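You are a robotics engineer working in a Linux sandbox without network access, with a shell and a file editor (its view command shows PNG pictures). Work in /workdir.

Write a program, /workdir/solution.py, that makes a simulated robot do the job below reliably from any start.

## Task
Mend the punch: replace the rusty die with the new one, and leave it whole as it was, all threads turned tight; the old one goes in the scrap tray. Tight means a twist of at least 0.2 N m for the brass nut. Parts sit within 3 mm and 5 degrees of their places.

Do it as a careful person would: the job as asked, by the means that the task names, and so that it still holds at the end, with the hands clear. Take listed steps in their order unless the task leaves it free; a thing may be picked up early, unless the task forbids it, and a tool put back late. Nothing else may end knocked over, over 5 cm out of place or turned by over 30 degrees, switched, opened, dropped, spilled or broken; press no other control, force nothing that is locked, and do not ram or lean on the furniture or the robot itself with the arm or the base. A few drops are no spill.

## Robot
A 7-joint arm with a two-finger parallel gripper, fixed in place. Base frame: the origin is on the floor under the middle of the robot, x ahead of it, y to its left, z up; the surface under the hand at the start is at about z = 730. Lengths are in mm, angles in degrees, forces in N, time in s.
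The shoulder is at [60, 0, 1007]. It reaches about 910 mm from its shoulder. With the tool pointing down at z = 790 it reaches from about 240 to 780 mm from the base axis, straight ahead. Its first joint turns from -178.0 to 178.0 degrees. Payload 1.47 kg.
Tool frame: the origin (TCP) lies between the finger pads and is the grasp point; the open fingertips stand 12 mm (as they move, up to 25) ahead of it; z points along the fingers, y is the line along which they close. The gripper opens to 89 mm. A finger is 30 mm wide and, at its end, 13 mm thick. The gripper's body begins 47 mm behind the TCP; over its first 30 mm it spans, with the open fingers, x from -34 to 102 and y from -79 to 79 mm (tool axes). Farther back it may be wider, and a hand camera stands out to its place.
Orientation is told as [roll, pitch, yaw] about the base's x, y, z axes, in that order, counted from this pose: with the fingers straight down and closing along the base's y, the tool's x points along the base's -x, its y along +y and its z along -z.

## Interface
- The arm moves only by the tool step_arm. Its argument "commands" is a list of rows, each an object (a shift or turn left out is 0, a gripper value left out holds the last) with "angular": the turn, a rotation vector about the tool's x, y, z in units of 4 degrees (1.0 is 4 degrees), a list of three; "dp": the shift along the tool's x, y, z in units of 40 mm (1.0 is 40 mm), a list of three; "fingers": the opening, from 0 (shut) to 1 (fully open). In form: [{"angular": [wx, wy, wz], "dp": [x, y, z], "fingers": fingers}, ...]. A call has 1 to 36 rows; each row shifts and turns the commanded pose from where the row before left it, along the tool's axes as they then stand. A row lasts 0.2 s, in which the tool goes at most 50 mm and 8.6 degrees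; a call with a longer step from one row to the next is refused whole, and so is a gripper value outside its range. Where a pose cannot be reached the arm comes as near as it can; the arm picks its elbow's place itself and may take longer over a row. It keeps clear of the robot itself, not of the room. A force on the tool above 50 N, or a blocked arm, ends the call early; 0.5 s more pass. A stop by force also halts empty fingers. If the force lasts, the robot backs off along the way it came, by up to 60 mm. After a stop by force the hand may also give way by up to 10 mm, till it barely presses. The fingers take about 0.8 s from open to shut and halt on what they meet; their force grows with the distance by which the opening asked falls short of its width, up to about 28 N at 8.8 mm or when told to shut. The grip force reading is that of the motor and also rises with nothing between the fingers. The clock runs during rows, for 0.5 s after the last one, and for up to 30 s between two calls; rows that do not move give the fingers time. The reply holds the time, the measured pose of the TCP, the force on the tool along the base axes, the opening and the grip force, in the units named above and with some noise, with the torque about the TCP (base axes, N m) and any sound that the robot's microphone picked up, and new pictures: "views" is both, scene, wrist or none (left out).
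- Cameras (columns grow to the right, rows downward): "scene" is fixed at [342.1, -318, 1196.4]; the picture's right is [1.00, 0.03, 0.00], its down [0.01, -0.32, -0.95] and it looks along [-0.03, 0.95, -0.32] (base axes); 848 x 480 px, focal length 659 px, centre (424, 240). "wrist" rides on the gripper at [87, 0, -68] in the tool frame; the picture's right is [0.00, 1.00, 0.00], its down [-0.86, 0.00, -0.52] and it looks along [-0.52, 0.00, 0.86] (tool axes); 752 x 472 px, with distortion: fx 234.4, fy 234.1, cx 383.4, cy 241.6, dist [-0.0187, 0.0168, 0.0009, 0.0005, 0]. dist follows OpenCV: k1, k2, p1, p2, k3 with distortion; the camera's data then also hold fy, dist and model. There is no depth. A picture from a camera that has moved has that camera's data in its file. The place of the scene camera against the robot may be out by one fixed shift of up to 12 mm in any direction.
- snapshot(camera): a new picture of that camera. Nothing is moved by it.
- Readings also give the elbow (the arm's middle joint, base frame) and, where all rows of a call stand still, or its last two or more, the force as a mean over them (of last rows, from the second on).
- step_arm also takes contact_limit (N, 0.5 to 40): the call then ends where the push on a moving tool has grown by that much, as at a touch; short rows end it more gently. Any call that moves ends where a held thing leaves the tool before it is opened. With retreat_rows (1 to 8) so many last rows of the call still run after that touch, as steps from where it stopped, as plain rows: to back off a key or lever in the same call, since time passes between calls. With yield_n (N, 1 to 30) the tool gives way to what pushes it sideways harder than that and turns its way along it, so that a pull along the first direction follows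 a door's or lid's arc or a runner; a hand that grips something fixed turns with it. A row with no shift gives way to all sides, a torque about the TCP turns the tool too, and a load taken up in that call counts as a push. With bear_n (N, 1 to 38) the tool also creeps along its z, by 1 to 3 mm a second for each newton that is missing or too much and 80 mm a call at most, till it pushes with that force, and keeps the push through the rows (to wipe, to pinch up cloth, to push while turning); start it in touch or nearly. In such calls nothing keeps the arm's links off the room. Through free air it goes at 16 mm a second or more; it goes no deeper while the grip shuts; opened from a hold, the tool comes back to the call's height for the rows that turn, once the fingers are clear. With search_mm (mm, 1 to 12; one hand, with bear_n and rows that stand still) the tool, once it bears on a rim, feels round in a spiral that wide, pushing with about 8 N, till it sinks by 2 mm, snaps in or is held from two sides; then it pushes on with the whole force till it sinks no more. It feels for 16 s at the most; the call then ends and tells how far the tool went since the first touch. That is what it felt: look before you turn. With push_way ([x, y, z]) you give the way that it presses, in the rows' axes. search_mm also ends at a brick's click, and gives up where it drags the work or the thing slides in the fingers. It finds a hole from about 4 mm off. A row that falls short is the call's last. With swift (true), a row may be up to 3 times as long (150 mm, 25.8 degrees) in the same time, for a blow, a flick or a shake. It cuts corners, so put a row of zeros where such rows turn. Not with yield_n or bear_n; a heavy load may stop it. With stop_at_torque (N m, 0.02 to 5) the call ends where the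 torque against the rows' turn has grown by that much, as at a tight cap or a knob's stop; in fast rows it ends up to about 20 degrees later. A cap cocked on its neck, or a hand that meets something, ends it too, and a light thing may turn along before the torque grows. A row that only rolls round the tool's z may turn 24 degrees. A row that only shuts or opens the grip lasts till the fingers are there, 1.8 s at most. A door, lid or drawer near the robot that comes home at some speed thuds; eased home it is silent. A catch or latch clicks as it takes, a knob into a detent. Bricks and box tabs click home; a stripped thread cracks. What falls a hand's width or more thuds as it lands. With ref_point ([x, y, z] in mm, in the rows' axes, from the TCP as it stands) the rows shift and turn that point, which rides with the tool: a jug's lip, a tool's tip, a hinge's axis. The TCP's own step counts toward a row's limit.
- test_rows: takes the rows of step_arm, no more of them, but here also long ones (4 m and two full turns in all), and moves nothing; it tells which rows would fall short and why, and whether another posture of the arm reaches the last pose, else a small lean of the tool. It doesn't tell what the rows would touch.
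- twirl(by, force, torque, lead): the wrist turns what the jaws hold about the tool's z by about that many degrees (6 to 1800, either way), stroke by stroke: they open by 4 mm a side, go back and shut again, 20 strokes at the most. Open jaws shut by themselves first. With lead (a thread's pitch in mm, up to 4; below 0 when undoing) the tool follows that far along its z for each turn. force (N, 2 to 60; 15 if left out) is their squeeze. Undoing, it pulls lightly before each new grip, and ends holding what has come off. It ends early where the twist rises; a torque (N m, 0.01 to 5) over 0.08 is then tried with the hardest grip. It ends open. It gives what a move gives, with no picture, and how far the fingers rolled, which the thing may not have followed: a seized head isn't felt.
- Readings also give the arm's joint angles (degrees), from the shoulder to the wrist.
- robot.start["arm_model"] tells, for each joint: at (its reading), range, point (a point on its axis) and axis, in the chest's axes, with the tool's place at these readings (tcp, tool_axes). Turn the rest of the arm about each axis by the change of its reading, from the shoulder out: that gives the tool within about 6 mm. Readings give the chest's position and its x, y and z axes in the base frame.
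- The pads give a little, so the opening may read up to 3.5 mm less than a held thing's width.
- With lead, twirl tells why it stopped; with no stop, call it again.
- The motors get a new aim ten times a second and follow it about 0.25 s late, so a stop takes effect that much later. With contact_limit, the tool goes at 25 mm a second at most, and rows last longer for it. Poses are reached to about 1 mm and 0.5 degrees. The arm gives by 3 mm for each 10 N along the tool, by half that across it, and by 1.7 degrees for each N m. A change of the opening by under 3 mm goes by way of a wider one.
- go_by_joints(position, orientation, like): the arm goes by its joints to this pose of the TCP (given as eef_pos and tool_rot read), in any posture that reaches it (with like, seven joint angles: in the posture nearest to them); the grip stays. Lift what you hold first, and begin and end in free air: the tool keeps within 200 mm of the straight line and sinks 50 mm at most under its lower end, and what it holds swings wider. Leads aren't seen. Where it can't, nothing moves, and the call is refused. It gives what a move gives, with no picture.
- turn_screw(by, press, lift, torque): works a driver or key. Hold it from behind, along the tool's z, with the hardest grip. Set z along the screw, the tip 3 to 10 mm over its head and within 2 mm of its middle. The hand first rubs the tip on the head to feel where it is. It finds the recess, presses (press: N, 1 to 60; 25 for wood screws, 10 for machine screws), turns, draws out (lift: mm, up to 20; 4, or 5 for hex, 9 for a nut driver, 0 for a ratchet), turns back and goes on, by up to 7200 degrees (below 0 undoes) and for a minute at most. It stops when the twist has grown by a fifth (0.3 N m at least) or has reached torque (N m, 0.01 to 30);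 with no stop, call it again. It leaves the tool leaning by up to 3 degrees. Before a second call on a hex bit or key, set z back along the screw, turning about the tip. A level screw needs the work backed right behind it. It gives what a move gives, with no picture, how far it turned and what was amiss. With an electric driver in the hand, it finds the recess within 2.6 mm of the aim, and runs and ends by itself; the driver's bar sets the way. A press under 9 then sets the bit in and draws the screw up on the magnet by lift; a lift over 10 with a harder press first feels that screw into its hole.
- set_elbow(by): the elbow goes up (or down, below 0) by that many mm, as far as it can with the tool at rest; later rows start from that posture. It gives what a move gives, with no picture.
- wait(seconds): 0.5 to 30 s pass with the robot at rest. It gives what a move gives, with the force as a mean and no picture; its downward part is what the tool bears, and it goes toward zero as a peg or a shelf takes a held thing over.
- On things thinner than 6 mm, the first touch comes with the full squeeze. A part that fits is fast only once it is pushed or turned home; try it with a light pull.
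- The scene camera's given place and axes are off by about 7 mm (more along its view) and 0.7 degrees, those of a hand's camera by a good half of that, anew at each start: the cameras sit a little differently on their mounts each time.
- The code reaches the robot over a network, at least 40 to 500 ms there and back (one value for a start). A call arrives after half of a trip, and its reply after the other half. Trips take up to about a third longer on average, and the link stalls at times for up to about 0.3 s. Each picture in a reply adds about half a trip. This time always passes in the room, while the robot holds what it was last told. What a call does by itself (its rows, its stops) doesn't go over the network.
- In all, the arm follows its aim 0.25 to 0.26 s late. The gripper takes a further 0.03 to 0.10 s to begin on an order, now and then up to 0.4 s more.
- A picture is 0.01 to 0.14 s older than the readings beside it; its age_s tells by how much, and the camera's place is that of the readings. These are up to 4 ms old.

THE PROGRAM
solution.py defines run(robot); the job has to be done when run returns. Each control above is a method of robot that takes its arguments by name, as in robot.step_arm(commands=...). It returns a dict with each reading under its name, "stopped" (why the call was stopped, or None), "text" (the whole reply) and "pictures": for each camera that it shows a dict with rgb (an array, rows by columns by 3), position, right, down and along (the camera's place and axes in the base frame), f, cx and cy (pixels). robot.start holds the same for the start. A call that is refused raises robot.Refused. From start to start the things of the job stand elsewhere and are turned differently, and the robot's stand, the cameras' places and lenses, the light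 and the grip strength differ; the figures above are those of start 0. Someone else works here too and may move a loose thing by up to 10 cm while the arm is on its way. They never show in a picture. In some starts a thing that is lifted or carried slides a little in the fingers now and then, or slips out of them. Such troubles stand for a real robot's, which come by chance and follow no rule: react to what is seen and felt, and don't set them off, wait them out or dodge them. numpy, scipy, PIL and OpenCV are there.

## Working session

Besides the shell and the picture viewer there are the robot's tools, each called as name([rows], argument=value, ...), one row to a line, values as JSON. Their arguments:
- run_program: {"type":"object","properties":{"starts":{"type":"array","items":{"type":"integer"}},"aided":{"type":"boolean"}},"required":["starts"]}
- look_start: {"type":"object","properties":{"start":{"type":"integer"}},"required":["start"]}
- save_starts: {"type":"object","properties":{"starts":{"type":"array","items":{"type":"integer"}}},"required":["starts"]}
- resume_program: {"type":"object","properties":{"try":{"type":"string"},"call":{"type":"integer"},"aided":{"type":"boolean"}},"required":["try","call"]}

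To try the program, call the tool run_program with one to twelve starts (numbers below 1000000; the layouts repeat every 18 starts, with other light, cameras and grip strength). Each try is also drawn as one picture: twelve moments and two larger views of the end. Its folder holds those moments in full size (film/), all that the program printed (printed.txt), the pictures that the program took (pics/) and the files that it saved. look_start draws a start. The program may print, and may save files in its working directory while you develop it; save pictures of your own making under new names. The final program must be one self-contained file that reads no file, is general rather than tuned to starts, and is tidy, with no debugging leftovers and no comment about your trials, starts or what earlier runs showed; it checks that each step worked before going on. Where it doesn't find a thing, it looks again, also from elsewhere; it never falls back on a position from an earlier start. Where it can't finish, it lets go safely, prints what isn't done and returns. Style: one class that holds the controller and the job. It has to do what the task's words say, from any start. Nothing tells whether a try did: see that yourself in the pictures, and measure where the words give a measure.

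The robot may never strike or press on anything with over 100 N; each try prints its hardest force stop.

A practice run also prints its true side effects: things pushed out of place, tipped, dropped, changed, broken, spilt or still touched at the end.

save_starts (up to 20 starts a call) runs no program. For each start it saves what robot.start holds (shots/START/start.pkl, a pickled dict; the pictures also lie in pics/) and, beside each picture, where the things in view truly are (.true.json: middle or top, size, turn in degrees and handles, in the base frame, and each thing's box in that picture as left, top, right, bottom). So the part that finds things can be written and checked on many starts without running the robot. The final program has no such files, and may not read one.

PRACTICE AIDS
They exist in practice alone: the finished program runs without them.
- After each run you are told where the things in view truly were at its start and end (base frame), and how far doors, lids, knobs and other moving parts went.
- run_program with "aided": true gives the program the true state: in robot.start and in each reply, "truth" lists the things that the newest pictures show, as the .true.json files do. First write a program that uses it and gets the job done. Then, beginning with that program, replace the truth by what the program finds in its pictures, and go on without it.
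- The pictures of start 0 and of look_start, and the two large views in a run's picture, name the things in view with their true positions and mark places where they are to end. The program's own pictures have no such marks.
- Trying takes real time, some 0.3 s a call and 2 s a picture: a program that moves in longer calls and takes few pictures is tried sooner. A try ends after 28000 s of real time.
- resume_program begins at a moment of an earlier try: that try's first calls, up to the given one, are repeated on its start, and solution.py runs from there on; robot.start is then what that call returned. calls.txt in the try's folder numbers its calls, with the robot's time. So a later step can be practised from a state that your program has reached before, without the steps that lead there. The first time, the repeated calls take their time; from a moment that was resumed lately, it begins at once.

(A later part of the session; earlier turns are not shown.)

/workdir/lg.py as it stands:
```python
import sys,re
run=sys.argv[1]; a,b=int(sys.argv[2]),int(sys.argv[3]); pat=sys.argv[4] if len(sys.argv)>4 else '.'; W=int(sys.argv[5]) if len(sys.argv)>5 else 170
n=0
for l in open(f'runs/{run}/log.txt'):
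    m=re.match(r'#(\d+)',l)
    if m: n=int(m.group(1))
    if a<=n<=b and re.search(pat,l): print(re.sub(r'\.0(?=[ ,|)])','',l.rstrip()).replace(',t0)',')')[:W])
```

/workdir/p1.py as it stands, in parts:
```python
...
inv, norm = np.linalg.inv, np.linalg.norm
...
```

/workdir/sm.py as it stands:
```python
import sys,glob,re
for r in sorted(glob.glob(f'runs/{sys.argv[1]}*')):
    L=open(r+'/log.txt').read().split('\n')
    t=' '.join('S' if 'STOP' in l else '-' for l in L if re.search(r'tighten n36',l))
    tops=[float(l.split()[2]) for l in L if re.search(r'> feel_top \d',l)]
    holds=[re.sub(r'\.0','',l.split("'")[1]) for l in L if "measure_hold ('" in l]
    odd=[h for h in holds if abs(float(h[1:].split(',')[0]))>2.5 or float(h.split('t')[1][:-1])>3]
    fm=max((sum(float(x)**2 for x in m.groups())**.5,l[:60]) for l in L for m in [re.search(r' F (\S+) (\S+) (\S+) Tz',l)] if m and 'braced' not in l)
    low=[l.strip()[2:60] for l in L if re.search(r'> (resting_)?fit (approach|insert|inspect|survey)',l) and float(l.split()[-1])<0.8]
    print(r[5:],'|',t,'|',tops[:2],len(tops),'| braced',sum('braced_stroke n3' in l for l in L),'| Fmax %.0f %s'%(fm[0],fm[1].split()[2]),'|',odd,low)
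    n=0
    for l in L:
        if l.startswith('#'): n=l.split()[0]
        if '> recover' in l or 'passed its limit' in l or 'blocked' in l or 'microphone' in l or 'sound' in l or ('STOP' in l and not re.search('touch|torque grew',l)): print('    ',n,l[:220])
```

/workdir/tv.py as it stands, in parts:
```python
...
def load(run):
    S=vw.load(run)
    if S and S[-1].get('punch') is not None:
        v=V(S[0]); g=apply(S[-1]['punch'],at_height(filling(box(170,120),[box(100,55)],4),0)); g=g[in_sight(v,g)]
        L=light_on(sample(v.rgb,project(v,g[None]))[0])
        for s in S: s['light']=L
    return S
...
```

```bash
cd /workdir && python sm.py 035 && python lg.py 035_start111 0 2000 'recover|look_around|best_grip|free_spot|survey|detect|approach|== step'
```

```text
035_start103 | - S - S S S | [106.3, 106.2] 10 | braced 2 | Fmax 7 screw_on | [] []
     #298 #298 521.4 insert.push_home n3 (0.7,0.5,49.3|179.9,t1.3) F -2.08 -1.28 2.77 Tz 0.0 w 50.0 q7 121 STOP row 3: it sank and bears again, or is held from two sides
     #455 #455 790.0 screw_on.push_home n3 (49.5,0.6,99.9|103.3,t0.4) F -0.8 0.15 1.91 Tz 0.01 w 26.8 q7 -137 STOP row 3: it sank and bears again, or is held from two sides
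035_start111 | S - S S S | [105.7, 106.1] 10 | braced 2 | Fmax 6 take_off.unscrew | [] []
     #311 #311 542.8 enter.hover.travel n19 (-147.4,-59.3,66.1|-179.6,t0.5) F 0.8 0.2 1.7 Tz -0.03 w 0.2 q7 116 STOP row 7: the held thing left the tool
     #313   > recover the pad slipped out of the fingers
== step 0 at call 0
#1 5.2 prepare.find_punch.survey n10 (-0.7,-2,230|90.1,t0.1) F 0.6 0.1 -0.5 Tz -0.01 w 88.8 q7 -157
#2 6.1 find_punch.survey.look n1 (0.1,-1.5,229.7|90,t0.1) F 0.35 0.2 -0.19 Tz 0.01 w 88.8 q7 -157
#3 7.2 prepare.find_punch.survey n1 (-0.4,0.6,229.3|90,t0.1) F -1.2 -1 -0.2 Tz -0.03 w 88.8 q7 -157
#4 8.1 find_punch.survey.look n1 (-0.3,0.8,230.6|90,t0.1) F -0.16 0.11 0.2 Tz 0 w 88.8 q7 -157
#5 11.7 prepare.find_punch.survey n12 (-69.1,0.5,164.2|0,t0.4) F 1.3 -0.6 0.1 Tz 0 w 88.8 q7 -66
#6 12.6 find_punch.survey.look n1 (-69.3,0.7,164.1|0.2,t0.4) F -0.07 -0.04 0.12 Tz -0.01 w 88.8 q7 -66
#7 14.7 prepare.find_punch.survey n4 (92,0.5,164.6|-0.2,t0.2) F -0.1 -0.2 -0.7 Tz 0.01 w 88.8 q7 -82
#8 15.6 find_punch.survey.look n1 (91.5,0.5,164.6|-0.2,t0.2) F -0.44 -0.32 -0.09 Tz 0.03 w 88.8 q7 -82
#9 19.1 prepare.find_punch.survey n12 (-1.3,-30.5,145.5|-90.2,t0.1) F 0.2 -0.4 -0.5 Tz 0.03 w 88.8 q7 14
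#10 20 find_punch.survey.look n1 (-1.3,-30.5,145.7|-90.1,t0.2) F -0.1 0.14 0.17 Tz -0.03 w 88.8 q7 14
#11 23.6 prepare.find_punch.survey n12 (69.5,-0.7,164.4|179.9,t0.2) F -1 -0.7 0.3 Tz -0.03 w 88.8 q7 91
#12 24.5 find_punch.survey.look n1 (69.6,-0.8,164.3|-180,t0.2) F -0.14 0.05 0.07 Tz 0.01 w 88.8 q7 91
#13 26.4 prepare.find_punch.survey n4 (-85.9,2.1,165.5|179.5,t0.2) F -0.2 0.4 -0.6 Tz 0.02 w 88.8 q7 106
#14 27.3 find_punch.survey.look n1 (-85.9,1.8,165|179.7) F 0.21 -0.08 -0.13 Tz -0.04 w 88.8 q7 106
  > fit survey (1,1.7,0|-0) 0.91
  > survey (6, namespace(warm=np.float64(-0.057329673767089834), yellow=np.float64(-0.04613767623901366), blue=np.float32(164.95312)), '(339.1,536.9,730|-45)', [-0.01, 0.
  > detect ('new die', (), '(138.3,127.7,0|-57.8)', 0.96)
  > detect ('scrap tray', (), '(-250.1,110.2,0|-179.8)', 0.96)
== step 1 at call 14
  > free_spot (-50,-100,27.2|86.5)
== step 2 at call 121
  > free_spot (170,-0,27.7|78.6)
== step 3 at call 235
#237 381.4 pick.approach.travel n16 (1,0.8,119.2|-0,t0.3) F 0.8 -0.3 -0.2 Tz -0.02 w 89 q7 -66
#238 382.3 pick.approach.look n1 (1.1,0.7,119|0.1,t0.3) F 0 -0.27 -0.03 Tz 0.01 w 89 q7 -66
  > resting_fit approach (0.1,-0.4,43|-0) 0.82
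  > approach ('head', '(0.1,-0.4,43|-0)')
  > free_spot (140,-100,37.7|0,t0.3)
== step 4 at call 249
#251 410.1 pick.approach.travel n16 (0.1,-0.3,104.3|-0,t0.3) F -0.3 0.8 0.5 Tz 0.02 w 88.8 q7 -65
#252 411.1 pick.approach.look n1 (0.1,-0.3,104|-0,t0.3) F 0.16 -0.04 0.06 Tz 0.01 w 88.8 q7 -65
  > resting_fit approach (-0,-0.4,40|0) 0.89
  > approach ('pad', '(-0,-0.4,40|0)')
  > free_spot (-190,-80,25.8|-0.2,t0.1)
== step 5 at call 263
#265 441.1 pick.approach.travel n20 (-0.2,-1.3,90|-0.1,t0.2) F -0.4 0 -0.6 Tz -0.01 w 88.8 q7 -64
#266 442 pick.approach.look n1 (-0.4,-1.3,89.8|-0.1,t0.2) F -0.23 -0.2 -0.33 Tz -0.01 w 88.8 q7 -64
  > resting_fit approach (0.2,0.3,22|0.2) 0.9
  > approach ('rusty die', '(0.2,0.3,22|0.2)')
#272 457.2 scrap.approach.travel n30 (-253.2,108.3,99|90.4,t26.1) F -0.8 0.1 -2 Tz 0.01 w 49.8 q7 -135
#273 458.1 scrap.approach.look n1 (-252.9,108.4,99|90.4,t26.1) F 0.06 0.14 -3.11 Tz -0.02 w 49.8 q7 -135
  > resting_fit approach (-249.8,110.3,0|-179.8) 0.98
  > approach ('scrap tray', '(-249.8,110.3,0|-179.8)')
  > detect ('rusty die', (734,), '(-258.7,125.7,2.6|88.4,t0.3)', 0.93)
== step 6 at call 281
#283 483.4 pick.approach.travel n36 (138.1,96.3,49.8|-57.7,t0.4) F -1.2 -0.2 -0.2 Tz 0.01 w 88.3 q7 -26
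#284 484.9 pick.approach.travel n4 (138.6,128.9,68|-57.7,t0.4) F -0.3 -0.2 -0.4 Tz -0.01 w 88.9 q7 -27
#285 485.8 pick.approach.look n1 (138.8,128.9,68.1|-57.7,t0.4) F -0.33 0.06 -0.08 Tz 0.01 w 88.9 q7 -27
  > resting_fit approach (139.4,128.8,0|-57.7) 0.85
#286 494.9 pick.approach.travel n36 (139,32.4,72.2|122.2,t0.5) F -0.2 -0.5 0 Tz 0 w 88.9 q7 138
#287 497.3 pick.approach.travel n8 (138.1,129.3,67.4|122.2,t1) F 0.7 0.7 -0.3 Tz -0.02 w 88.9 q7 142
#288 498.2 pick.approach.look n1 (138.3,129.1,66.9|122.2,t1) F 0.08 0.29 0.56 Tz 0 w 88.9 q7 142
  > resting_fit approach (139,129,0|-57.9) 0.97
  > approach ('new die', '(139,129,0|-57.9)')
== step 7 at call 302
#304 531.7 pick.approach.travel n19 (-190.6,-80,65.1|-179.6,t0.3) F 0.6 0.7 -0.3 Tz -0.02 w 88.9 q7 120
#305 532.7 pick.approach.look n1 (-190.6,-80.1,65.1|-179.6,t0.3) F 0.43 0.11 0.45 Tz 0.02 w 88.9 q7 120
  > resting_fit approach (-192.4,-80.6,0|0.4) 0.87
  > approach ('pad', '(-192.4,-80.6,0|0.4)')
#312 543.9 recover.set_fingers n1 (-147.7,-60.7,64.2|-179.5,t0.2) F 0.16 -0.1 0.18 Tz -0.04 w 10.1 q7 116
#313 545.8 recover.rise n6 (-148.2,-61.5,93.7|-179.5,t0.2) F -0.2 0.6 0.7 Tz 0 w 10.1 q7 116
  > recover the pad slipped out of the fingers
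#315 556 search.look_around.travel n36 (-146.2,-59,166.1|75.3,t0.2) F -0.9 -0.4 0 Tz 0.01 w 88.5 q7 -120
#316 557.5 search.look_around.travel n4 (-147.1,-59.8,176.1|90,t0.2) F 0.2 0.1 0.2 Tz -0.04 w 88.5 q7 -133
#317 558.4 search.look_around.look n1 (-147,-59.7,175.9|90,t0.2) F 0.16 -0.01 0.12 Tz -0.02 w 88.5 q7 -133
#318 562.7 search.look_around.travel n16 (-145.8,-60.1,176.9|0.1,t0.3) F 0.4 0.1 1 Tz 0.02 w 88.5 q7 -49
#319 563.6 search.look_around.look n1 (-145.8,-60.2,176.7|0.1,t0.3) F -0.1 0.04 0.1 Tz -0.01 w 88.5 q7 -49
#320 568.1 search.look_around.travel n17 (-148,-60.6,173.6|-89.8,t0.1) F -0.1 0.1 0.4 Tz -0.02 w 88.5 q7 35
#321 569.1 search.look_around.look n1 (-147.9,-60.6,173.3|-89.8,t0.2) F 0.1 -0.02 -0.39 Tz 0 w 88.5 q7 35
#322 573.5 search.look_around.travel n17 (-145.3,-60.6,175.5|180,t0.5) F 0 1.3 -0.6 Tz 0.01 w 88.5 q7 120
#323 574.4 search.look_around.look n1 (-145.5,-60.6,175.3|180,t0.5) F -0.37 -0.05 -0.18 Tz -0.02 w 88.5 q7 120
  > look_around ('pad', '(-192.8,-79.2,-0.9|1.2,t0.7)', 0.92)
#324 587.5 pick.approach.travel n10 (-194.4,-79.4,66|-178.9,t0.2) F 0.8 0.3 0.2 Tz -0.02 w 88.5 q7 123
#325 588.4 pick.approach.look n1 (-194,-79.4,65.9|-178.9,t0.2) F -0.13 0.05 0.11 Tz -0.01 w 88.5 q7 123
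  > resting_fit approach (-192.8,-78.9,0|1.2) 0.89
  > approach ('pad', '(-192.8,-78.9,0|1.2)')
== step 8 at call 339
#341 620.1 pick.approach.travel n15 (139.8,-100.4,76|179.8,t0.2) F -0.1 -0.5 -0.6 Tz 0.04 w 88.7 q7 91
#342 621 pick.approach.look n1 (139.6,-100.3,75.9|179.8,t0.2) F 0.41 -0.32 0.22 Tz 0.03 w 88.7 q7 91
  > resting_fit approach (138.5,-100.2,-1.8|-0,t0.7) 0.93
  > approach ('head', '(138.5,-100.2,-1.8|-0,t0.7)')
== step 9 at call 358
#360 653.2 pick.approach.travel n12 (-50.5,-99.5,68|150.2,t0.3) F 0.1 -0.1 0.6 Tz 0.02 w 88.8 q7 139
#361 654.1 pick.approach.look n1 (-50.5,-99.5,68|150.3,t0.3) F -0.18 -0.01 -0.04 Tz 0.01 w 88.8 q7 139
  > resting_fit approach (-50.7,-100.3,0|86.4) 0.94
  > approach ('nut', '(-50.7,-100.3,0|86.4)')
== step 10 at call 452
#454 812.5 pick.approach.travel n17 (170.3,-1.3,67|-89.8,t0.2) F -0.6 0.5 0.3 Tz -0.02 w 88.8 q7 5
#455 813.4 pick.approach.look n1 (170.3,-1.1,67.3|-89.8,t0.2) F 0.14 -0.02 -0.47 Tz -0.04 w 88.8 q7 5
  > resting_fit approach (169.9,-2.1,0|78.6) 0.91
  > approach ('nut', '(169.9,-2.1,0|78.6)')
== step 11 at call 550
== step 12 at call 607
#609 1075.1 inspect.approach.travel n29 (-248.1,110.6,102.5|-90,t26.3) F 0.2 0 0.9 Tz -0.02 w 88.9 q7 37
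#610 1076 inspect.approach.look n1 (-248,110.5,102.5|-90,t26.3) F -0.31 -0.22 -0.07 Tz 0.02 w 88.9 q7 37
  > resting_fit approach (-250.6,107.7,-2.3|178.4,t4.8) 0.95
  > approach ('scrap tray', '(-250.6,107.7,-2.3|178.4,t4.8)')
  > detect ('rusty die', (734,), '(-258.3,124.5,4|88.1)', 0.87)
```

View /workdir/runs/035_start111/film.png

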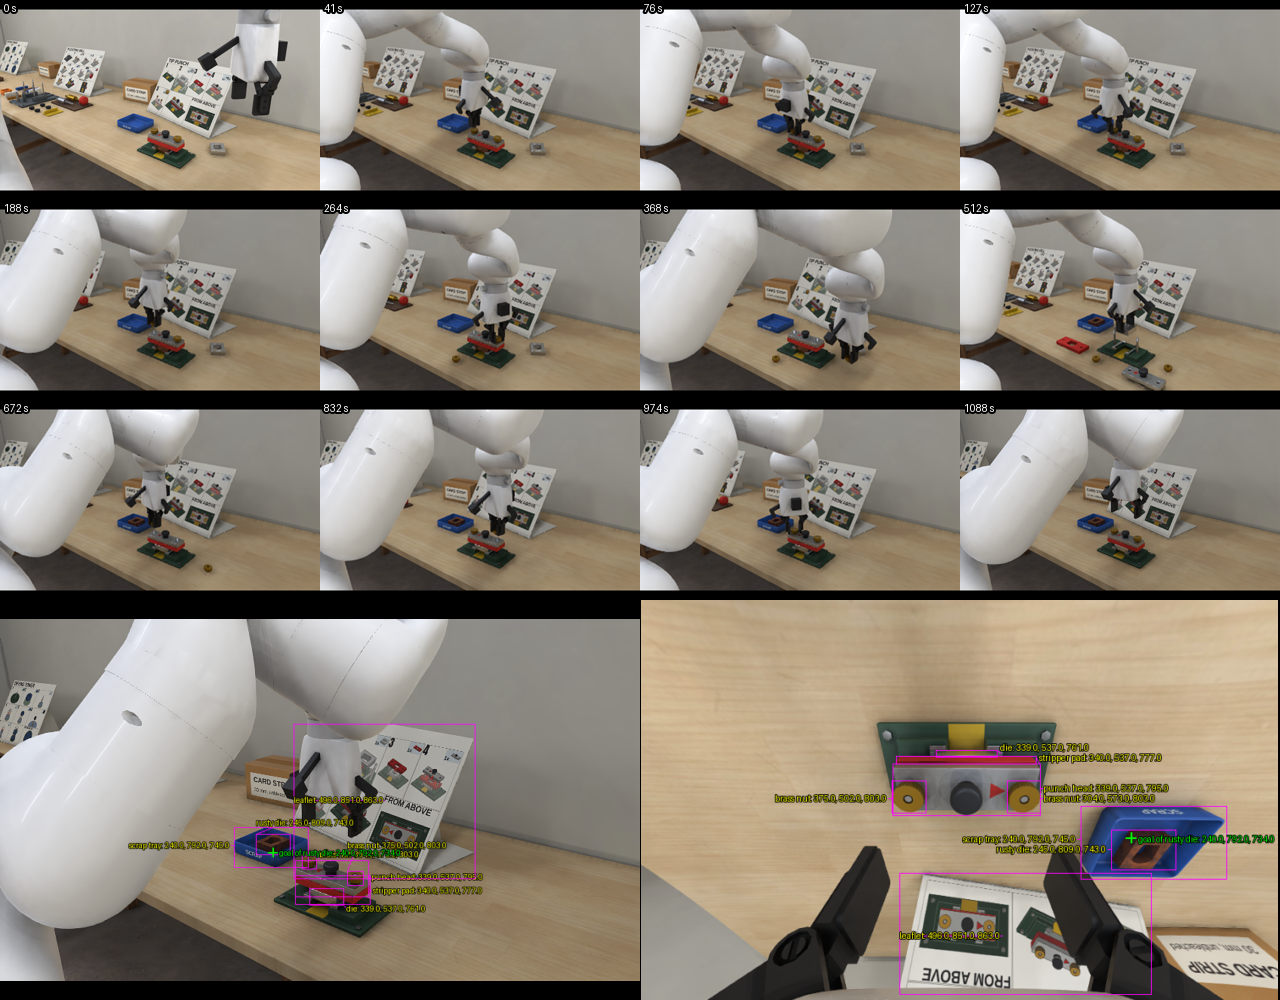

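run_program(starts=[130,101,102,1010,1012,1042], aided=true)

```text
start 130: the program ran to its end; ended at 488 s after 270 calls; force stops 1, the hardest at 62 N; side effects: punch die worn on the floor; punch die worn was dropped, not set down; picture: runs/036_start130/film.png
truly, at the start (base frame, mm): die middle [282.0, 573.0, 739.0], turned 150.0 degrees; stripper pad middle [127.0, 537.0, 777.0], turned -45.0 degrees; punch head middle [127.0, 537.0, 795.0], turned -45.0 degrees; brass nut middle [92.0, 573.0, 803.0], turned -45.0 degrees; brass nut middle [163.0, 502.0, 803.0], turned -45.0 degrees; rusty die middle [127.0, 537.0, 761.0], turned -45.0 degrees; scrap tray top [28.0, 792.0, 734.0], turned -45.0 degrees
truly, at the end (base frame, mm): die middle [282.0, 573.0, 739.0], turned 150.0 degrees; stripper pad middle [319.0, 475.0, 748.0], turned -46.0 degrees; punch head middle [242.0, 526.0, 755.0], turned -18.0 degrees; brass nut middle [221.0, 274.0, 737.0], turned 117.0 degrees; brass nut middle [291.0, 273.0, 737.0], turned -112.0 degrees; scrap tray top [28.0, 792.0, 734.0], turned -45.0 degrees; leaflet middle [296.0, 896.0, 863.0], turned -44.0 degrees
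Trying again: the pad slipped out of the fingers.
Trying again: something is in the way of the pad.
Trying again: something is in the way of the pad.
Trying again: something is in the way of the pad.
Trying again: something is in the way of the pad.
Trying again: something is in the way of the pad.
Trying again: something is in the way of the pad.
Stopped: no free place for the pad. Not done: taking off the pad, scrapping the rusty die, fitting the new die, fitting the pad, fitting the head, fitting the first nut, fitting the second nut, tightening the nuts, the last check.

start 101: the program ran to its end; ended at 1124 s after 614 calls; force stops 0; side effects: none; picture: runs/036_start101/film.png
truly, at the start (base frame, mm): die middle [401.0, 348.0, 739.0], turned 166.0 degrees; stripper pad middle [304.0, 502.0, 777.0], turned -45.0 degrees; punch head middle [304.0, 502.0, 795.0], turned -45.0 degrees; brass nut middle [269.0, 537.0, 803.0], turned -45.0 degrees; brass nut middle [339.0, 467.0, 803.0], turned -45.0 degrees; rusty die middle [304.0, 502.0, 761.0], turned -45.0 degrees; scrap tray top [205.0, 757.0, 734.0], turned -45.0 degrees
truly, at the end (base frame, mm): die middle [304.0, 502.0, 761.0], turned -45.0 degrees; stripper pad middle [304.0, 503.0, 777.0], turned -45.0 degrees; punch head middle [303.0, 502.0, 795.0], turned -45.0 degrees; brass nut middle [269.0, 537.0, 803.0], turned 49.0 degrees; brass nut middle [339.0, 467.0, 803.0], turned -138.0 degrees; rusty die middle [206.0, 763.0, 743.0], turned 45.0 degrees; scrap tray top [205.0, 757.0, 734.0], turned -45.0 degrees; scrap tray middle [205.0, 757.0, 745.0], turned -45.0 degrees; leaflet middle [554.0, 746.0, 863.0], turned -52.0 degrees
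The punch has its new die, and the rusty one is in the scrap tray.

start 102: the program ran to its end; ended at 989 s after 554 calls; force stops 0; side effects: none; picture: runs/036_start102/film.png
truly, at the start (base frame, mm): die middle [286.0, 609.0, 739.0], turned 112.0 degrees; stripper pad middle [198.0, 467.0, 777.0], turned -45.0 degrees; punch head middle [198.0, 467.0, 795.0], turned -45.0 degrees; brass nut middle [163.0, 502.0, 803.0], turned -45.0 degrees; brass nut middle [233.0, 431.0, 803.0], turned -45.0 degrees; rusty die middle [198.0, 467.0, 761.0], turned -45.0 degrees; scrap tray top [99.0, 721.0, 734.0], turned -45.0 degrees
truly, at the end (base frame, mm): die middle [198.0, 467.0, 761.0], turned -45.0 degrees; stripper pad middle [198.0, 467.0, 777.0], turned -45.0 degrees; punch head middle [197.0, 467.0, 795.0], turned -45.0 degrees; brass nut middle [163.0, 502.0, 803.0], turned -129.0 degrees; brass nut middle [233.0, 431.0, 803.0], turned -120.0 degrees; rusty die middle [99.0, 724.0, 743.0], turned -136.0 degrees; scrap tray top [99.0, 721.0, 734.0], turned -45.0 degrees; scrap tray middle [99.0, 721.0, 745.0], turned -45.0 degrees; leaflet middle [420.0, 738.0, 863.0], turned -36.0 degrees
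The punch has its new die, and the rusty one is in the scrap tray.

start 1010: the program ran to its end; ended at 959 s after 615 calls; force stops 0; side effects: none; picture: runs/036_start1010/film.png
truly, at the start (base frame, mm): die middle [340.0, 408.0, 739.0], turned -115.0 degrees; stripper pad middle [163.0, 502.0, 777.0], turned -45.0 degrees; punch head middle [163.0, 502.0, 795.0], turned -45.0 degrees; brass nut middle [127.0, 537.0, 803.0], turned -45.0 degrees; brass nut middle [198.0, 467.0, 803.0], turned -45.0 degrees; rusty die middle [163.0, 502.0, 761.0], turned -45.0 degrees; scrap tray top [64.0, 757.0, 734.0], turned -45.0 degrees; leaflet middle [416.0, 669.0, 863.0], turned -56.0 degrees
truly, at the end (base frame, mm): die middle [163.0, 501.0, 761.0], turned -45.0 degrees; stripper pad middle [162.0, 502.0, 777.0], turned -45.0 degrees; punch head middle [162.0, 502.0, 795.0], turned -45.0 degrees; brass nut middle [127.0, 537.0, 803.0], turned -103.0 degrees; brass nut middle [198.0, 467.0, 803.0], turned -164.0 degrees; rusty die middle [62.0, 762.0, 743.0], turned -135.0 degrees; scrap tray top [64.0, 757.0, 734.0], turned -45.0 degrees; leaflet middle [416.0, 669.0, 863.0], turned -56.0 degrees; scrap tray middle [64.0, 757.0, 745.0], turned -45.0 degrees
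The punch has its new die, and the rusty one is in the scrap tray.

start 1012: the program ran to its end; ended at 1012 s after 533 calls; force stops 0; side effects: none; picture: runs/036_start1012/film.png
truly, at the start (base frame, mm): die middle [282.0, 573.0, 739.0], turned 150.0 degrees; stripper pad middle [127.0, 537.0, 777.0], turned -45.0 degrees; punch head middle [127.0, 537.0, 795.0], turned -45.0 degrees; brass nut middle [92.0, 573.0, 803.0], turned -45.0 degrees; brass nut middle [163.0, 502.0, 803.0], turned -45.0 degrees; rusty die middle [127.0, 537.0, 761.0], turned -45.0 degrees; scrap tray top [28.0, 792.0, 734.0], turned -45.0 degrees
truly, at the end (base frame, mm): die middle [127.0, 538.0, 761.0], turned -46.0 degrees; stripper pad middle [127.0, 537.0, 777.0], turned -45.0 degrees; punch head middle [127.0, 537.0, 795.0], turned -45.0 degrees; brass nut middle [92.0, 573.0, 803.0], turned 29.0 degrees; brass nut middle [163.0, 502.0, 803.0], turned -111.0 degrees; rusty die middle [28.0, 797.0, 743.0], turned 44.0 degrees; scrap tray top [28.0, 792.0, 734.0], turned -45.0 degrees; scrap tray middle [28.0, 792.0, 745.0], turned -45.0 degrees; leaflet middle [296.0, 896.0, 863.0], turned -44.0 degrees
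The punch has its new die, and the rusty one is in the scrap tray.

start 1042: the program ran to its end; ended at 1072 s after 565 calls; force stops 0; side effects: none; picture: runs/036_start1042/film.png
truly, at the start (base frame, mm): die middle [488.0, -33.0, 739.0], turned 80.0 degrees; stripper pad middle [420.0, 190.0, 777.0], turned -90.0 degrees; punch head middle [420.0, 190.0, 795.0], turned -90.0 degrees; brass nut middle [420.0, 240.0, 803.0], turned -90.0 degrees; brass nut middle [420.0, 140.0, 803.0], turned -90.0 degrees; rusty die middle [420.0, 190.0, 761.0], turned -90.0 degrees; scrap tray top [530.0, 440.0, 734.0], turned -90.0 degrees; leaflet middle [651.0, 90.0, 863.0], turned -85.0 degrees
truly, at the end (base frame, mm): die middle [420.0, 190.0, 761.0], turned -90.0 degrees; stripper pad middle [420.0, 190.0, 777.0], turned -90.0 degrees; punch head middle [420.0, 189.0, 795.0], turned -90.0 degrees; brass nut middle [420.0, 240.0, 803.0], turned 160.0 degrees; brass nut middle [420.0, 140.0, 803.0], turned 154.0 degrees; rusty die middle [531.0, 440.0, 743.0], turned 180.0 degrees; scrap tray top [530.0, 440.0, 734.0], turned -90.0 degrees; leaflet middle [651.0, 90.0, 863.0], turned -85.0 degrees; scrap tray middle [530.0, 440.0, 745.0], turned -90.0 degrees
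The punch has its new die, and the rusty one is in the scrap tray.
```

```bash
cd /workdir && python sm.py 036
```

```text
036_start101 | - S - S S S | [106.1, 106.3] 9 | braced 1 | Fmax 7 screw_on | [] ['resting_fit approach (-0.4,-0.0,22.0|0.8,t0.0) 0.67', 'resting_fit approach (181.2,-33.5,0.0|31.7,t0.0) 0.05', 'resting_fit approach (-200.6,-68.5,0.0|-0.3,t0.0) 0.71']
     #311 #311 597.2 insert.push_home n3 (-0.9,-0.3,49.1|0.2,t0.5) F -0.25 -1.27 2.48 Tz 0.03 w 49.8 q7 -66 STOP row 3: it sank and bears again, or is held from two sides
     #361 #361 710.0 insert.push_home n3 (0.6,-0.6,77.9|-179.7,t1.0) F -2.9 0.21 0.44 Tz -0.01 w 43.9 q7 102 STOP row 3: it sank and bears again, or is held from two sides
     #482 #482 895.1 screw_on.push_home n3 (50.0,-0.4,101.1|75.8,t0.4) F 0.55 -0.18 2.96 Tz 0.01 w 26.8 q7 -141 STOP row 3: it sank and bears again, or is held from two sides
036_start1010 | S S S - S | [106.0, 106.0] 10 | braced 4 | Fmax 6 screw_on | [] []
     #309 #309 478.6 insert.push_home n3 (-0.7,-0.7,51.6|0.0,t0.2) F 0.79 -0.34 3.59 Tz 0.04 w 49.9 q7 -41 STOP row 3: it sank and bears again, or is held from two sides
     #350 #350 543.7 insert.push_home n3 (-0.0,-0.9,77.6|-0.3,t0.1) F 0.53 -1.3 1.74 Tz 0.04 w 44.1 q7 -40 STOP row 3: it sank and bears again, or is held from two sides
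036_start1012 | - S S S S | [106.3, 106.1] 10 | braced 1 | Fmax 5 screw_on.feel_top | [] []
036_start102 | - S S S S | [106.2, 106.1] 10 | braced 1 | Fmax 5 screw_on | [] []
     #272 #272 505.3 insert.push_home n3 (-0.0,0.1,65.5|-0.2,t0.4) F -0.1 -0.88 1.99 Tz 0.0 w 50.1 q7 -57 STOP row 3: it sank and bears again, or is held from two sides
036_start1042 | S S S S | [106.0, 106.1] 10 | braced 1 | Fmax 8 take_off.unscrew | [] ['resting_fit approach (0.6,0.5,43.0|-0.1,t0.0) 0.78', 'resting_fit approach (0.0,-0.1,22.0|-0.2,t0.0) 0.78']
036_start130 |  | [106.1, 106.1] 2 | braced 1 | Fmax 32 turn_up.swing.travel | [] []
     #215 #215 349.9 pick.lift_clear.rise n10 (2.8,-0.0,98.8|-0.4,t0.3) F -0.1 -0.4 0.8 Tz 0.01 w 0.0 q7 -49 STOP row 9: the held thing left the tool
     #217   > recover the pad slipped out of the fingers
     #237 #237 420.0 turn_up.swing.travel n5 (-223.3,-52.6,82.4|-0.1,t2.0) F 0.2 -0.7 -1.3 Tz -0.02 w 52.3 q7 -26 STOP row 5: the force on the tool passed its limit at 62 N (the readings are from after the stop)
     #242   > recover something is in the way of the pad
     #247   > recover something is in the way of the pad
     #252   > recover something is in the way of the pad
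     #257   > recover something is in the way of the pad
     #262   > recover something is in the way of the pad
     #267   > recover something is in the way of the pad
```

```bash
cd /workdir && python lg.py 036_start130 195 275 . 230
```

```text
#195 312.8 pick.set_fingers n1 (0.2,0.9,119.4|-0,t0.3) F -0.13 0.03 -0.13 Tz 0.06 w 58.1 q7 -49
#196 314.4 pick.settle n1 (0.6,-0.2,94.9|-0,t0.3) F 0.5 0.2 0.3 Tz 0 w 58.1 q7 -49
#197 315.2 pick.settle n1 (-0.6,0.6,96.2|-0,t0.3) F 0.2 0.6 -0.6 Tz -0.01 w 58.1 q7 -48
#198 316.8 pick.lower n5 (-0.2,0.9,79.2|0.1,t0.4) F -0.4 -1 -0.4 Tz 0 w 58.1 q7 -49
#199 318.7 pick.close_on.set_fingers n2 (-0.1,0.6,79.3|0.1,t0.4) F -0.23 -0.3 0.05 Tz -0.03 w 44 q7 -49
#200 320.9 pick.lift_clear.rise n7 (-0.1,0,112.3|0.1,t0.5) F 0.2 -0.3 -2.3 Tz 0 w 44 q7 -49
  > free_spot (200,0,36.3|0,t0.4)
#201 325.9 park.hover.travel n17 (200.7,0.5,71.9|0.2,t0.2) F 0.1 0.04 -2.39 Tz -0.01 w 44 q7 -72
#202 326.7 hover.measure_hold.look n1 (200.7,0.5,71.9|0.2,t0.2) F 0.4 0 -2.45 Tz 0 w 44 q7 -72
  PIC 10 head(201.5,0.9,35|-0)
  > fit measure_hold (201.4,0.6,35.6|0.2,t0.4) 0.8
  > measure_hold ('(0.7,0.2,-36.9|-0,t0.2)', '(201.5,0.5,35|0.1,t0.1)')
#203 327.8 park.set_down n1 (199.5,0.7,72.4|0.2,t0.4) F 0.9 -0.1 -2.8 Tz -0.05 w 44 q7 -72
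#204 330.8 park.set_down.lower n11 (198.4,0.1,36.6|0.2,t0.4) F 0.2 -0.1 -3.4 Tz 0 w 44 q7 -71 STOP row 11: touch
#205 331.8 set_down.let_go.set_fingers n1 (199,-0.5,36.9|0.2,t0.3) F -0.13 0.23 -0.28 Tz 0.01 w 55.5 q7 -72
#206 334 park.set_down n8 (197.7,1.4,75|0.2,t0.2) F 0.6 -0.6 -0.1 Tz 0.02 w 55.5 q7 -72
== step 4 at call 206
#207 335.2 pick.set_fingers n1 (197.7,1.1,75|0.2,t0.4) F 0 -0.18 0.3 Tz 0.01 w 88.9 q7 -72
#208 339.8 pick.approach.travel n18 (-0.4,0.2,104.7|0.1) F -0.1 -0.3 -0.6 Tz 0.01 w 88.9 q7 -49
#209 340.6 pick.approach.look n1 (-0.1,0.1,104.3|0.1) F -0.17 -0.02 0.19 Tz 0.02 w 88.9 q7 -49
  PIC 11 pad(0.6,1,40|-0) rusty die(-0.1,0.3,22|-0)
  > resting_fit approach (-0,0.6,40|-0) 0.88
  > approach ('pad', '(-0,0.6,40|-0)')
#210 342.2 pick.set_fingers n1 (-0.2,0.2,104.4|0.1) F -0.13 -0.1 -0.01 Tz -0.01 w 63.5 q7 -49
#211 343.7 pick.settle n1 (0.8,1.3,83.1|0.1) F -0.4 0.7 -0.4 Tz 0 w 63.5 q7 -49
#212 344.5 pick.settle n1 (-0.2,0.3,84.5|0.1) F 0.6 -0.1 0 Tz 0 w 63.5 q7 -49
#213 346.1 pick.lower n5 (-0,-0.2,64.9|-0.4) F -0.4 -0.1 0.5 Tz 0 w 63.5 q7 -48
#214 347.5 pick.close_on.set_fingers n2 (0.1,-0.2,65|-0.4,t0.1) F 0.43 0.34 0.22 Tz 0.01 w 49.9 q7 -48
#215 349.9 pick.lift_clear.rise n10 (2.8,-0,98.8|-0.4,t0.3) F -0.1 -0.4 0.8 Tz 0.01 w 0 q7 -49 STOP row 9: the held thing left the tool
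#216 350.9 recover.set_fingers n1 (2.7,0.1,99|-0.4,t0.3) F 0.07 0.02 -0.06 Tz 0.03 w 9.8 q7 -49
#217 352.7 recover.rise n6 (2.3,-0.7,129.4|-0.4,t0.4) F -0.5 -0.2 -0.1 Tz -0.02 w 9.8 q7 -49
  > recover the pad slipped out of the fingers
#218 354.3 pick.set_fingers n1 (2.3,-0.9,128.7|-0.4,t0.3) F -0.01 -0.14 0.07 Tz 0.02 w 89 q7 -49
#219 358.6 search.look_around.travel n17 (2.5,-19.6,176.4|90.1,t0.2) F -0.2 0.3 0.8 Tz 0.05 w 89 q7 -136
#220 359.4 search.look_around.look n1 (2.5,-19.6,176.3|90.1,t0.2) F 0 0.14 -0.18 Tz -0.03 w 89 q7 -136
  PIC 12 pad(0.6,-0.4,40|-0) nut(-58.1,-98.6,0|-126) rusty die(-0.1,0.3,22|-0)
#221 363.8 search.look_around.travel n17 (3.2,-18.3,173.5|-0.1,t0.4) F -0.7 0.4 -0.1 Tz 0 w 89 q7 -48
#222 364.6 search.look_around.look n1 (3.2,-18.4,173.3|-0.1,t0.4) F 0.11 0.05 0.11 Tz -0.03 w 89 q7 -48
  PIC 13 pad(0.6,-0.4,40|-0) rusty die(-0.1,0.3,22|-0)
#223 369 search.look_around.travel n16 (2.7,-20.1,176|-89.8,t0.1) F -0.3 0.2 -0.8 Tz -0.02 w 89 q7 40
#224 369.8 search.look_around.look n1 (2.7,-20.1,176.1|-89.8,t0.1) F 0.24 -0.09 0.28 Tz 0.03 w 89 q7 40
  PIC 14 pad(0.6,-0.4,40|-0) nut(-58.1,-98.6,0|-126) rusty die(-0.1,0.3,22|-0)
#225 374.2 search.look_around.travel n17 (0.8,-21.1,174.9|180,t0.1) F 0 -0.2 0.9 Tz 0 w 89 q7 128
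#226 375.1 search.look_around.look n1 (1,-21,174.6|180,t0.1) F -0.09 -0.34 0.13 Tz -0.02 w 89 q7 128
  PIC 15 pad(0.6,-0.4,40|-0) nut(-58.1,-98.6,0|-126) rusty die(-0.1,0.3,22|-0)
  > look_around ('pad', '(0.2,0.4,39|0.1,t0.2)', 0.95)
  > best_grip ('pad', '(0.3,0.3,58|0.1,t0.4)', 50, 'hold', '(0,0,-19|0,t0.4)', [0, 0.4], 'crowd 0.0')
#227 391.2 retrieve.turn_up.set_fingers n1 (1,-21,174.7|180,t0.1) F 0.1 -0.02 0.07 Tz 0.01 w 61.6 q7 128
#228 392.5 turn_up.swing.travel n3 (1.8,-20.1,174.6|180,t0.1) F -0.1 0 0.2 Tz 0.01 w 61.6 q7 128
#229 399.6 turn_up.swing.travel n29 (1.7,-0.6,108.5|-0.1,t0.1) F -0.4 0 0.5 Tz 0.04 w 61.6 q7 -46
#230 400.9 turn_up.swing.travel n3 (0.8,0.9,106.7|0.3,t0.4) F -0.5 0.1 -0.6 Tz -0.01 w 61.6 q7 -46
#231 401.7 approach.retrieve.turn_up n1 (0.7,0.7,108|-0.2,t0.6) F -0.4 0.8 -0.6 Tz -0.04 w 61.6 q7 -46
#232 404.9 approach.retrieve.turn_up n13 (0.1,-0.2,58.7|0.3,t0.4) F -0.3 0.4 -0.8 Tz 0.01 w 61.6 q7 -44
#233 406.3 turn_up.close_on.set_fingers n2 (-0.1,-0.2,58.8|0.3,t0.3) F 0 0.03 0.34 Tz 0.01 w 50.1 q7 -44
#234 409 turn_up.lift_clear.rise n10 (-0.1,-0.7,106.5|0.3,t0.3) F 1 0 -4 Tz 0.01 w 50.1 q7 -46
  > free_spot (-220,-60,20.2|-0,t0.2)
#235 413.2 turn_up.swing.travel n3 (0.1,-0.4,110.4|0.3,t0.1) F 0.1 0.4 -3.2 Tz -0.02 w 50.1 q7 -46
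#236 418.1 turn_up.swing.travel n20 (-223.3,-51.6,86.8|-0.5,t1.8) F 5.65 -3.28 31.16 Tz 0.05 w 50.1 q7 -26  heard: thud, thud, thud, thud
#237 420 turn_up.swing.travel n5 (-223.3,-52.6,82.4|-0.1,t2) F 0.2 -0.7 -1.3 Tz -0.02 w 52.3 q7 -26 STOP row 5: the force on the tool passed its limit at 62 N (the readings are from after the stop)
#238 421.6 swing.travel.rise n5 (-222.4,-51.8,108.1|-0.2,t1.7) F -1.4 -0.5 -1.3 Tz 0 w 52.3 q7 -26
#239 423.8 turn_up.swing.travel n7 (-227.1,-56.2,81.8|-0.1,t2.1) F -0.3 -5.7 25.4 Tz 0 w 52.3 q7 -26
#240 424.6 retrieve.turn_up.set_down n1 (-218.1,-56.3,78.9|-0.2,t0.8) F 2.8 -1.8 21.1 Tz 0 w 52.3 q7 -26
#241 425.7 turn_up.set_down.lower n16 (-218.3,-56.6,78.9|-0.1,t0.8) F -0.3 -0.4 0.7 Tz -0.02 w 52.3 q7 -26 STOP row 2: touch
#242 426.9 turn_up.set_down.rise n3 (-218.5,-56.7,93.2|-0.2,t0.8) F 0.2 0.1 -1 Tz 0 w 52.3 q7 -26
  > recover something is in the way of the pad
  > free_spot (180,-90,19.9|0.2,t0.2)
#243 434.6 park.hover.travel n28 (180.3,-87.8,61|0.3,t0.7) F -0.86 0.48 4.08 Tz 0 w 50.8 q7 -67
#244 435.4 hover.measure_hold.look n1 (180.3,-87.8,61|0.3,t0.7) F -1.27 0.53 3.75 Tz 0.01 w 50.8 q7 -67
  PIC 16 pad(153.3,-88.2,0|-0,t46) nut(151.9,-85.4,0|-38)
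  > fit measure_hold (182.8,-88.7,41.2|-0.7,t0.5) 0.11
  > measure_hold ('(0.4,0.5,-19.8|-0.2,t0.2)', '(180.5,-87.2,41.2|0.1,t0.5)')
#245 437.9 park.set_down n1 (180.9,-89.9,61.5|0.2,t0.2) F 0.4 1 2 Tz -0.06 w 50.8 q7 -65
#246 439 park.set_down.lower n11 (180.2,-90.8,61.9|0.2,t0.3) F 1.1 0.1 -0.3 Tz -0.01 w 50.8 q7 -65 STOP row 2: touch
#247 440.2 park.set_down.rise n3 (179.2,-92.4,76.6|0.2,t0.6) F -0.4 -0.8 0.2 Tz 0.02 w 50.8 q7 -65
  > recover something is in the way of the pad
  > free_spot (310,-80,20|0.2,t0.2)
#248 444 park.hover.travel n12 (309.7,-78.1,58.7|0.2,t1.2) F -0.95 0.91 4.75 Tz 0.06 w 50.8 q7 -89
#249 444.8 hover.measure_hold.look n1 (309.7,-78.1,58.6|0.2,t1.2) F -1.09 1.04 4.75 Tz 0.02 w 50.8 q7 -89
  PIC 17 pad(282,-78.4,0|-0,t44)
  > fit measure_hold (306.7,-77.2,38.9|0.4,t1) 0.12
  > measure_hold ('(0.4,0.5,-19.8|-0.2,t0.2)', '(309.7,-77.6,38.8|-0,t1)')
#250 447.5 park.set_down n1 (310.4,-78.8,59.8|0.1,t0.2) F -0.7 0.6 4.7 Tz 0.02 w 50.8 q7 -87
#251 448.5 park.set_down.lower n11 (310.3,-79.7,59|0.1,t0.3) F 0 0.2 -0.5 Tz -0.01 w 50.8 q7 -86 STOP row 2: touch
#252 449.8 park.set_down.rise n3 (309.6,-81.2,74.5|0.1,t0.6) F 0.8 1.1 -0.6 Tz -0.01 w 50.8 q7 -86
  > recover something is in the way of the pad
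  > free_spot (380,10,20|0.2,t0.2)
#253 453.2 park.hover.travel n11 (379.9,11.3,58.3|0.2,t0.2) F -0.7 0.1 -0.2 Tz 0.02 w 50.8 q7 -95
#254 454 hover.measure_hold.look n1 (379.9,11.2,58.3|0.2,t0.2) F -0.04 0.17 -0.48 Tz 0.04 w 50.8 q7 -95
  PIC 18 pad(351.4,10.7,0|-0,t44)
  > fit measure_hold (381.9,9.5,38.5|-3.4,t0.2) 0.09
  > measure_hold ('(0.4,0.5,-19.8|-0.2,t0.2)', '(380.3,11.7,38.5|-0,t0.2)')
#255 456.6 park.set_down n1 (379.4,9.7,58.3|0.2,t0.2) F -0.3 0.3 0.2 Tz -0.02 w 50.8 q7 -96
#256 457.6 park.set_down.lower n11 (379.4,9.9,58.3|0.3,t0.3) F 0.4 0.5 0 Tz 0.03 w 50.8 q7 -96 STOP row 2: touch
#257 458.9 park.set_down.rise n3 (379.7,9.1,72.4|0.3,t0.2) F 0.3 0.4 -0.7 Tz -0.01 w 50.5 q7 -96
  > recover something is in the way of the pad
  > free_spot (310,100,20.2|0.2,t0.2)
#258 463 park.hover.travel n14 (308.6,99.1,61.4|0.3,t0.3) F 0.6 -0.9 -0.5 Tz 0.02 w 50.5 q7 -85
#259 463.8 hover.measure_hold.look n1 (308.5,99,61.5|0.3,t0.3) F -0.05 -0.2 -0.8 Tz 0.02 w 50.5 q7 -85
  PIC 19 pad(280,99.1,3|1,t43)
  > fit measure_hold (310.6,98.4,41.7|-2.5,t0.2) 0.11
  > measure_hold ('(0.4,0.5,-19.8|-0.2,t0.2)', '(308.9,99.4,41.7|0.1,t0.2)')
#260 466.4 park.set_down n1 (310.7,99.6,61.2|0.3,t0.4) F 0.3 -0.9 -0.4 Tz 0.04 w 50.5 q7 -85
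#261 467.6 park.set_down.lower n11 (310.8,100.8,58.2|0.3,t0.4) F -0.7 -0.1 -0.9 Tz 0 w 50.5 q7 -85 STOP row 3: touch
#262 468.8 park.set_down.rise n3 (312.1,100.6,73.8|0.3,t0.3) F -0.5 -0.7 -1.1 Tz -0.02 w 50.5 q7 -85
  > recover something is in the way of the pad
  > free_spot (200,90,20.2|0.2,t0.2)
#263 475 park.hover.travel n20 (200.4,90.8,58|0.1,t0.4) F -0.2 0.2 -0.3 Tz 0.01 w 49.5 q7 -70
#264 475.8 hover.measure_hold.look n1 (200.5,90.8,58|0.1,t0.4) F -0.05 0.16 -0.13 Tz -0.03 w 49.5 q7 -70
  PIC 20 pad(171.1,90.7,23|-0,t25)
  > fit measure_hold (198.6,91.5,38.2|0.4,t0.3) 0.09
  > measure_hold ('(0.4,0.5,-19.8|-0.2,t0.2)', '(200.8,91.3,38.2|-0.1,t0.3)')
#265 478.6 park.set_down n1 (199.7,90.1,58.7|0.2,t0.2) F -1 0.2 -0.9 Tz 0 w 49.5 q7 -70
#266 479.8 park.set_down.lower n11 (201,90.3,56.9|0.1,t0.1) F -0.1 1.1 -0.7 Tz 0.01 w 49.5 q7 -70 STOP row 3: touch
#267 481 park.set_down.rise n3 (201.5,89.5,71.9|0.2,t0.1) F 0 -0.1 0.3 Tz 0.01 w 49.5 q7 -70
  > recover something is in the way of the pad
#268 483.6 withdraw.lower n36 (200.2,90.9,55.5|0.2,t0.2) F 0.2 -0.8 0.1 Tz 0.01 w 49.5 q7 -70 STOP row 6: touch
#269 484.6 withdraw.let_go.set_fingers n1 (199.6,90.2,55.4|0.2,t0.2) F -0.13 -0.02 -0.18 Tz -0.01 w 57.7 q7 -70
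#270 487.7 withdraw.rise n12 (200.4,90.4,115.2|0.2,t0.2) F 0.4 0.7 -0.2 Tz -0.03 w 57.7 q7 -71
```

View /workdir/runs/036_start130/film.png

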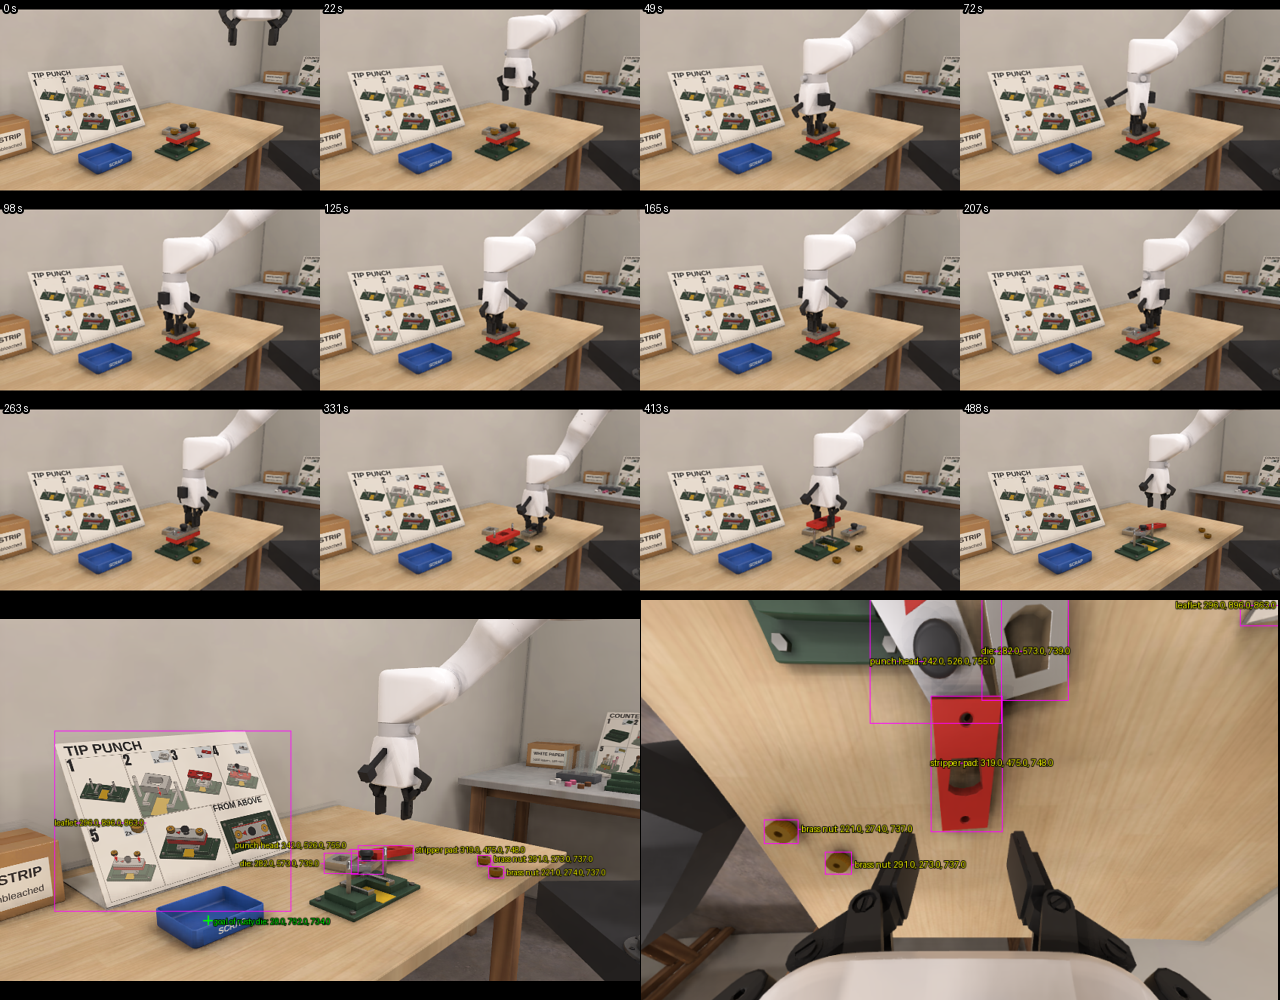

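```bash
cd /workdir && cat > /tmp/a.py <<'EOF'
import pickle,glob,numpy as np,re
for r in sorted(glob.glob('runs/0[23][5-8]_start*')):
    try: S=pickle.load(open(r+'/shots.pkl','rb'))
    except Exception as e: continue
    last={}
    for i,s in enumerate(S):
        for t in s.get('truth') or []:
            if t['name'] in('die','scrap tray') and 'centre' in t:
                c=np.array(t['centre'][:2]); n=t['name']
                if n in last and np.linalg.norm(c-last[n][0])>8 and 'hold' not in s['tag'] and not last.get('done'+n):
                    if 'insert' not in s['tag']: print(r[5:],n,'moved %.0f'%np.linalg.norm(c-last[n][0]),'between',last[n][1],'and',s['tag'])
                if 'hold' in s['tag'] and n=='die' and np.linalg.norm(c-np.array(s['eef_pos'][:2]))<10: last['done'+n]=1
                last[n]=(c,s['tag'])
EOF
python /tmp/a.py 2>&1 | cut -c1-170 | head -30; grep -h "fit measure_hold" runs/03[56]*/log.txt | awk '{print $NF}' | sort -n | head -30 | tr '\n' ' '
```

```text
028_start112 die moved 19 between 251 pick.approach.look and 263 pick.approach.look
036_start101 die moved 63 between 227 hover.measure_hold.look and 234 pick.approach.look
0.09 0.09 0.11 0.11 0.12 0.22 0.34 0.4 0.44 0.53 0.59 0.64 0.68 0.68 0.72 0.74 0.74 0.75 0.76 0.76 0.76 0.77 0.77 0.78 0.78 0.78 0.78 0.78 0.79 0.79 
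```

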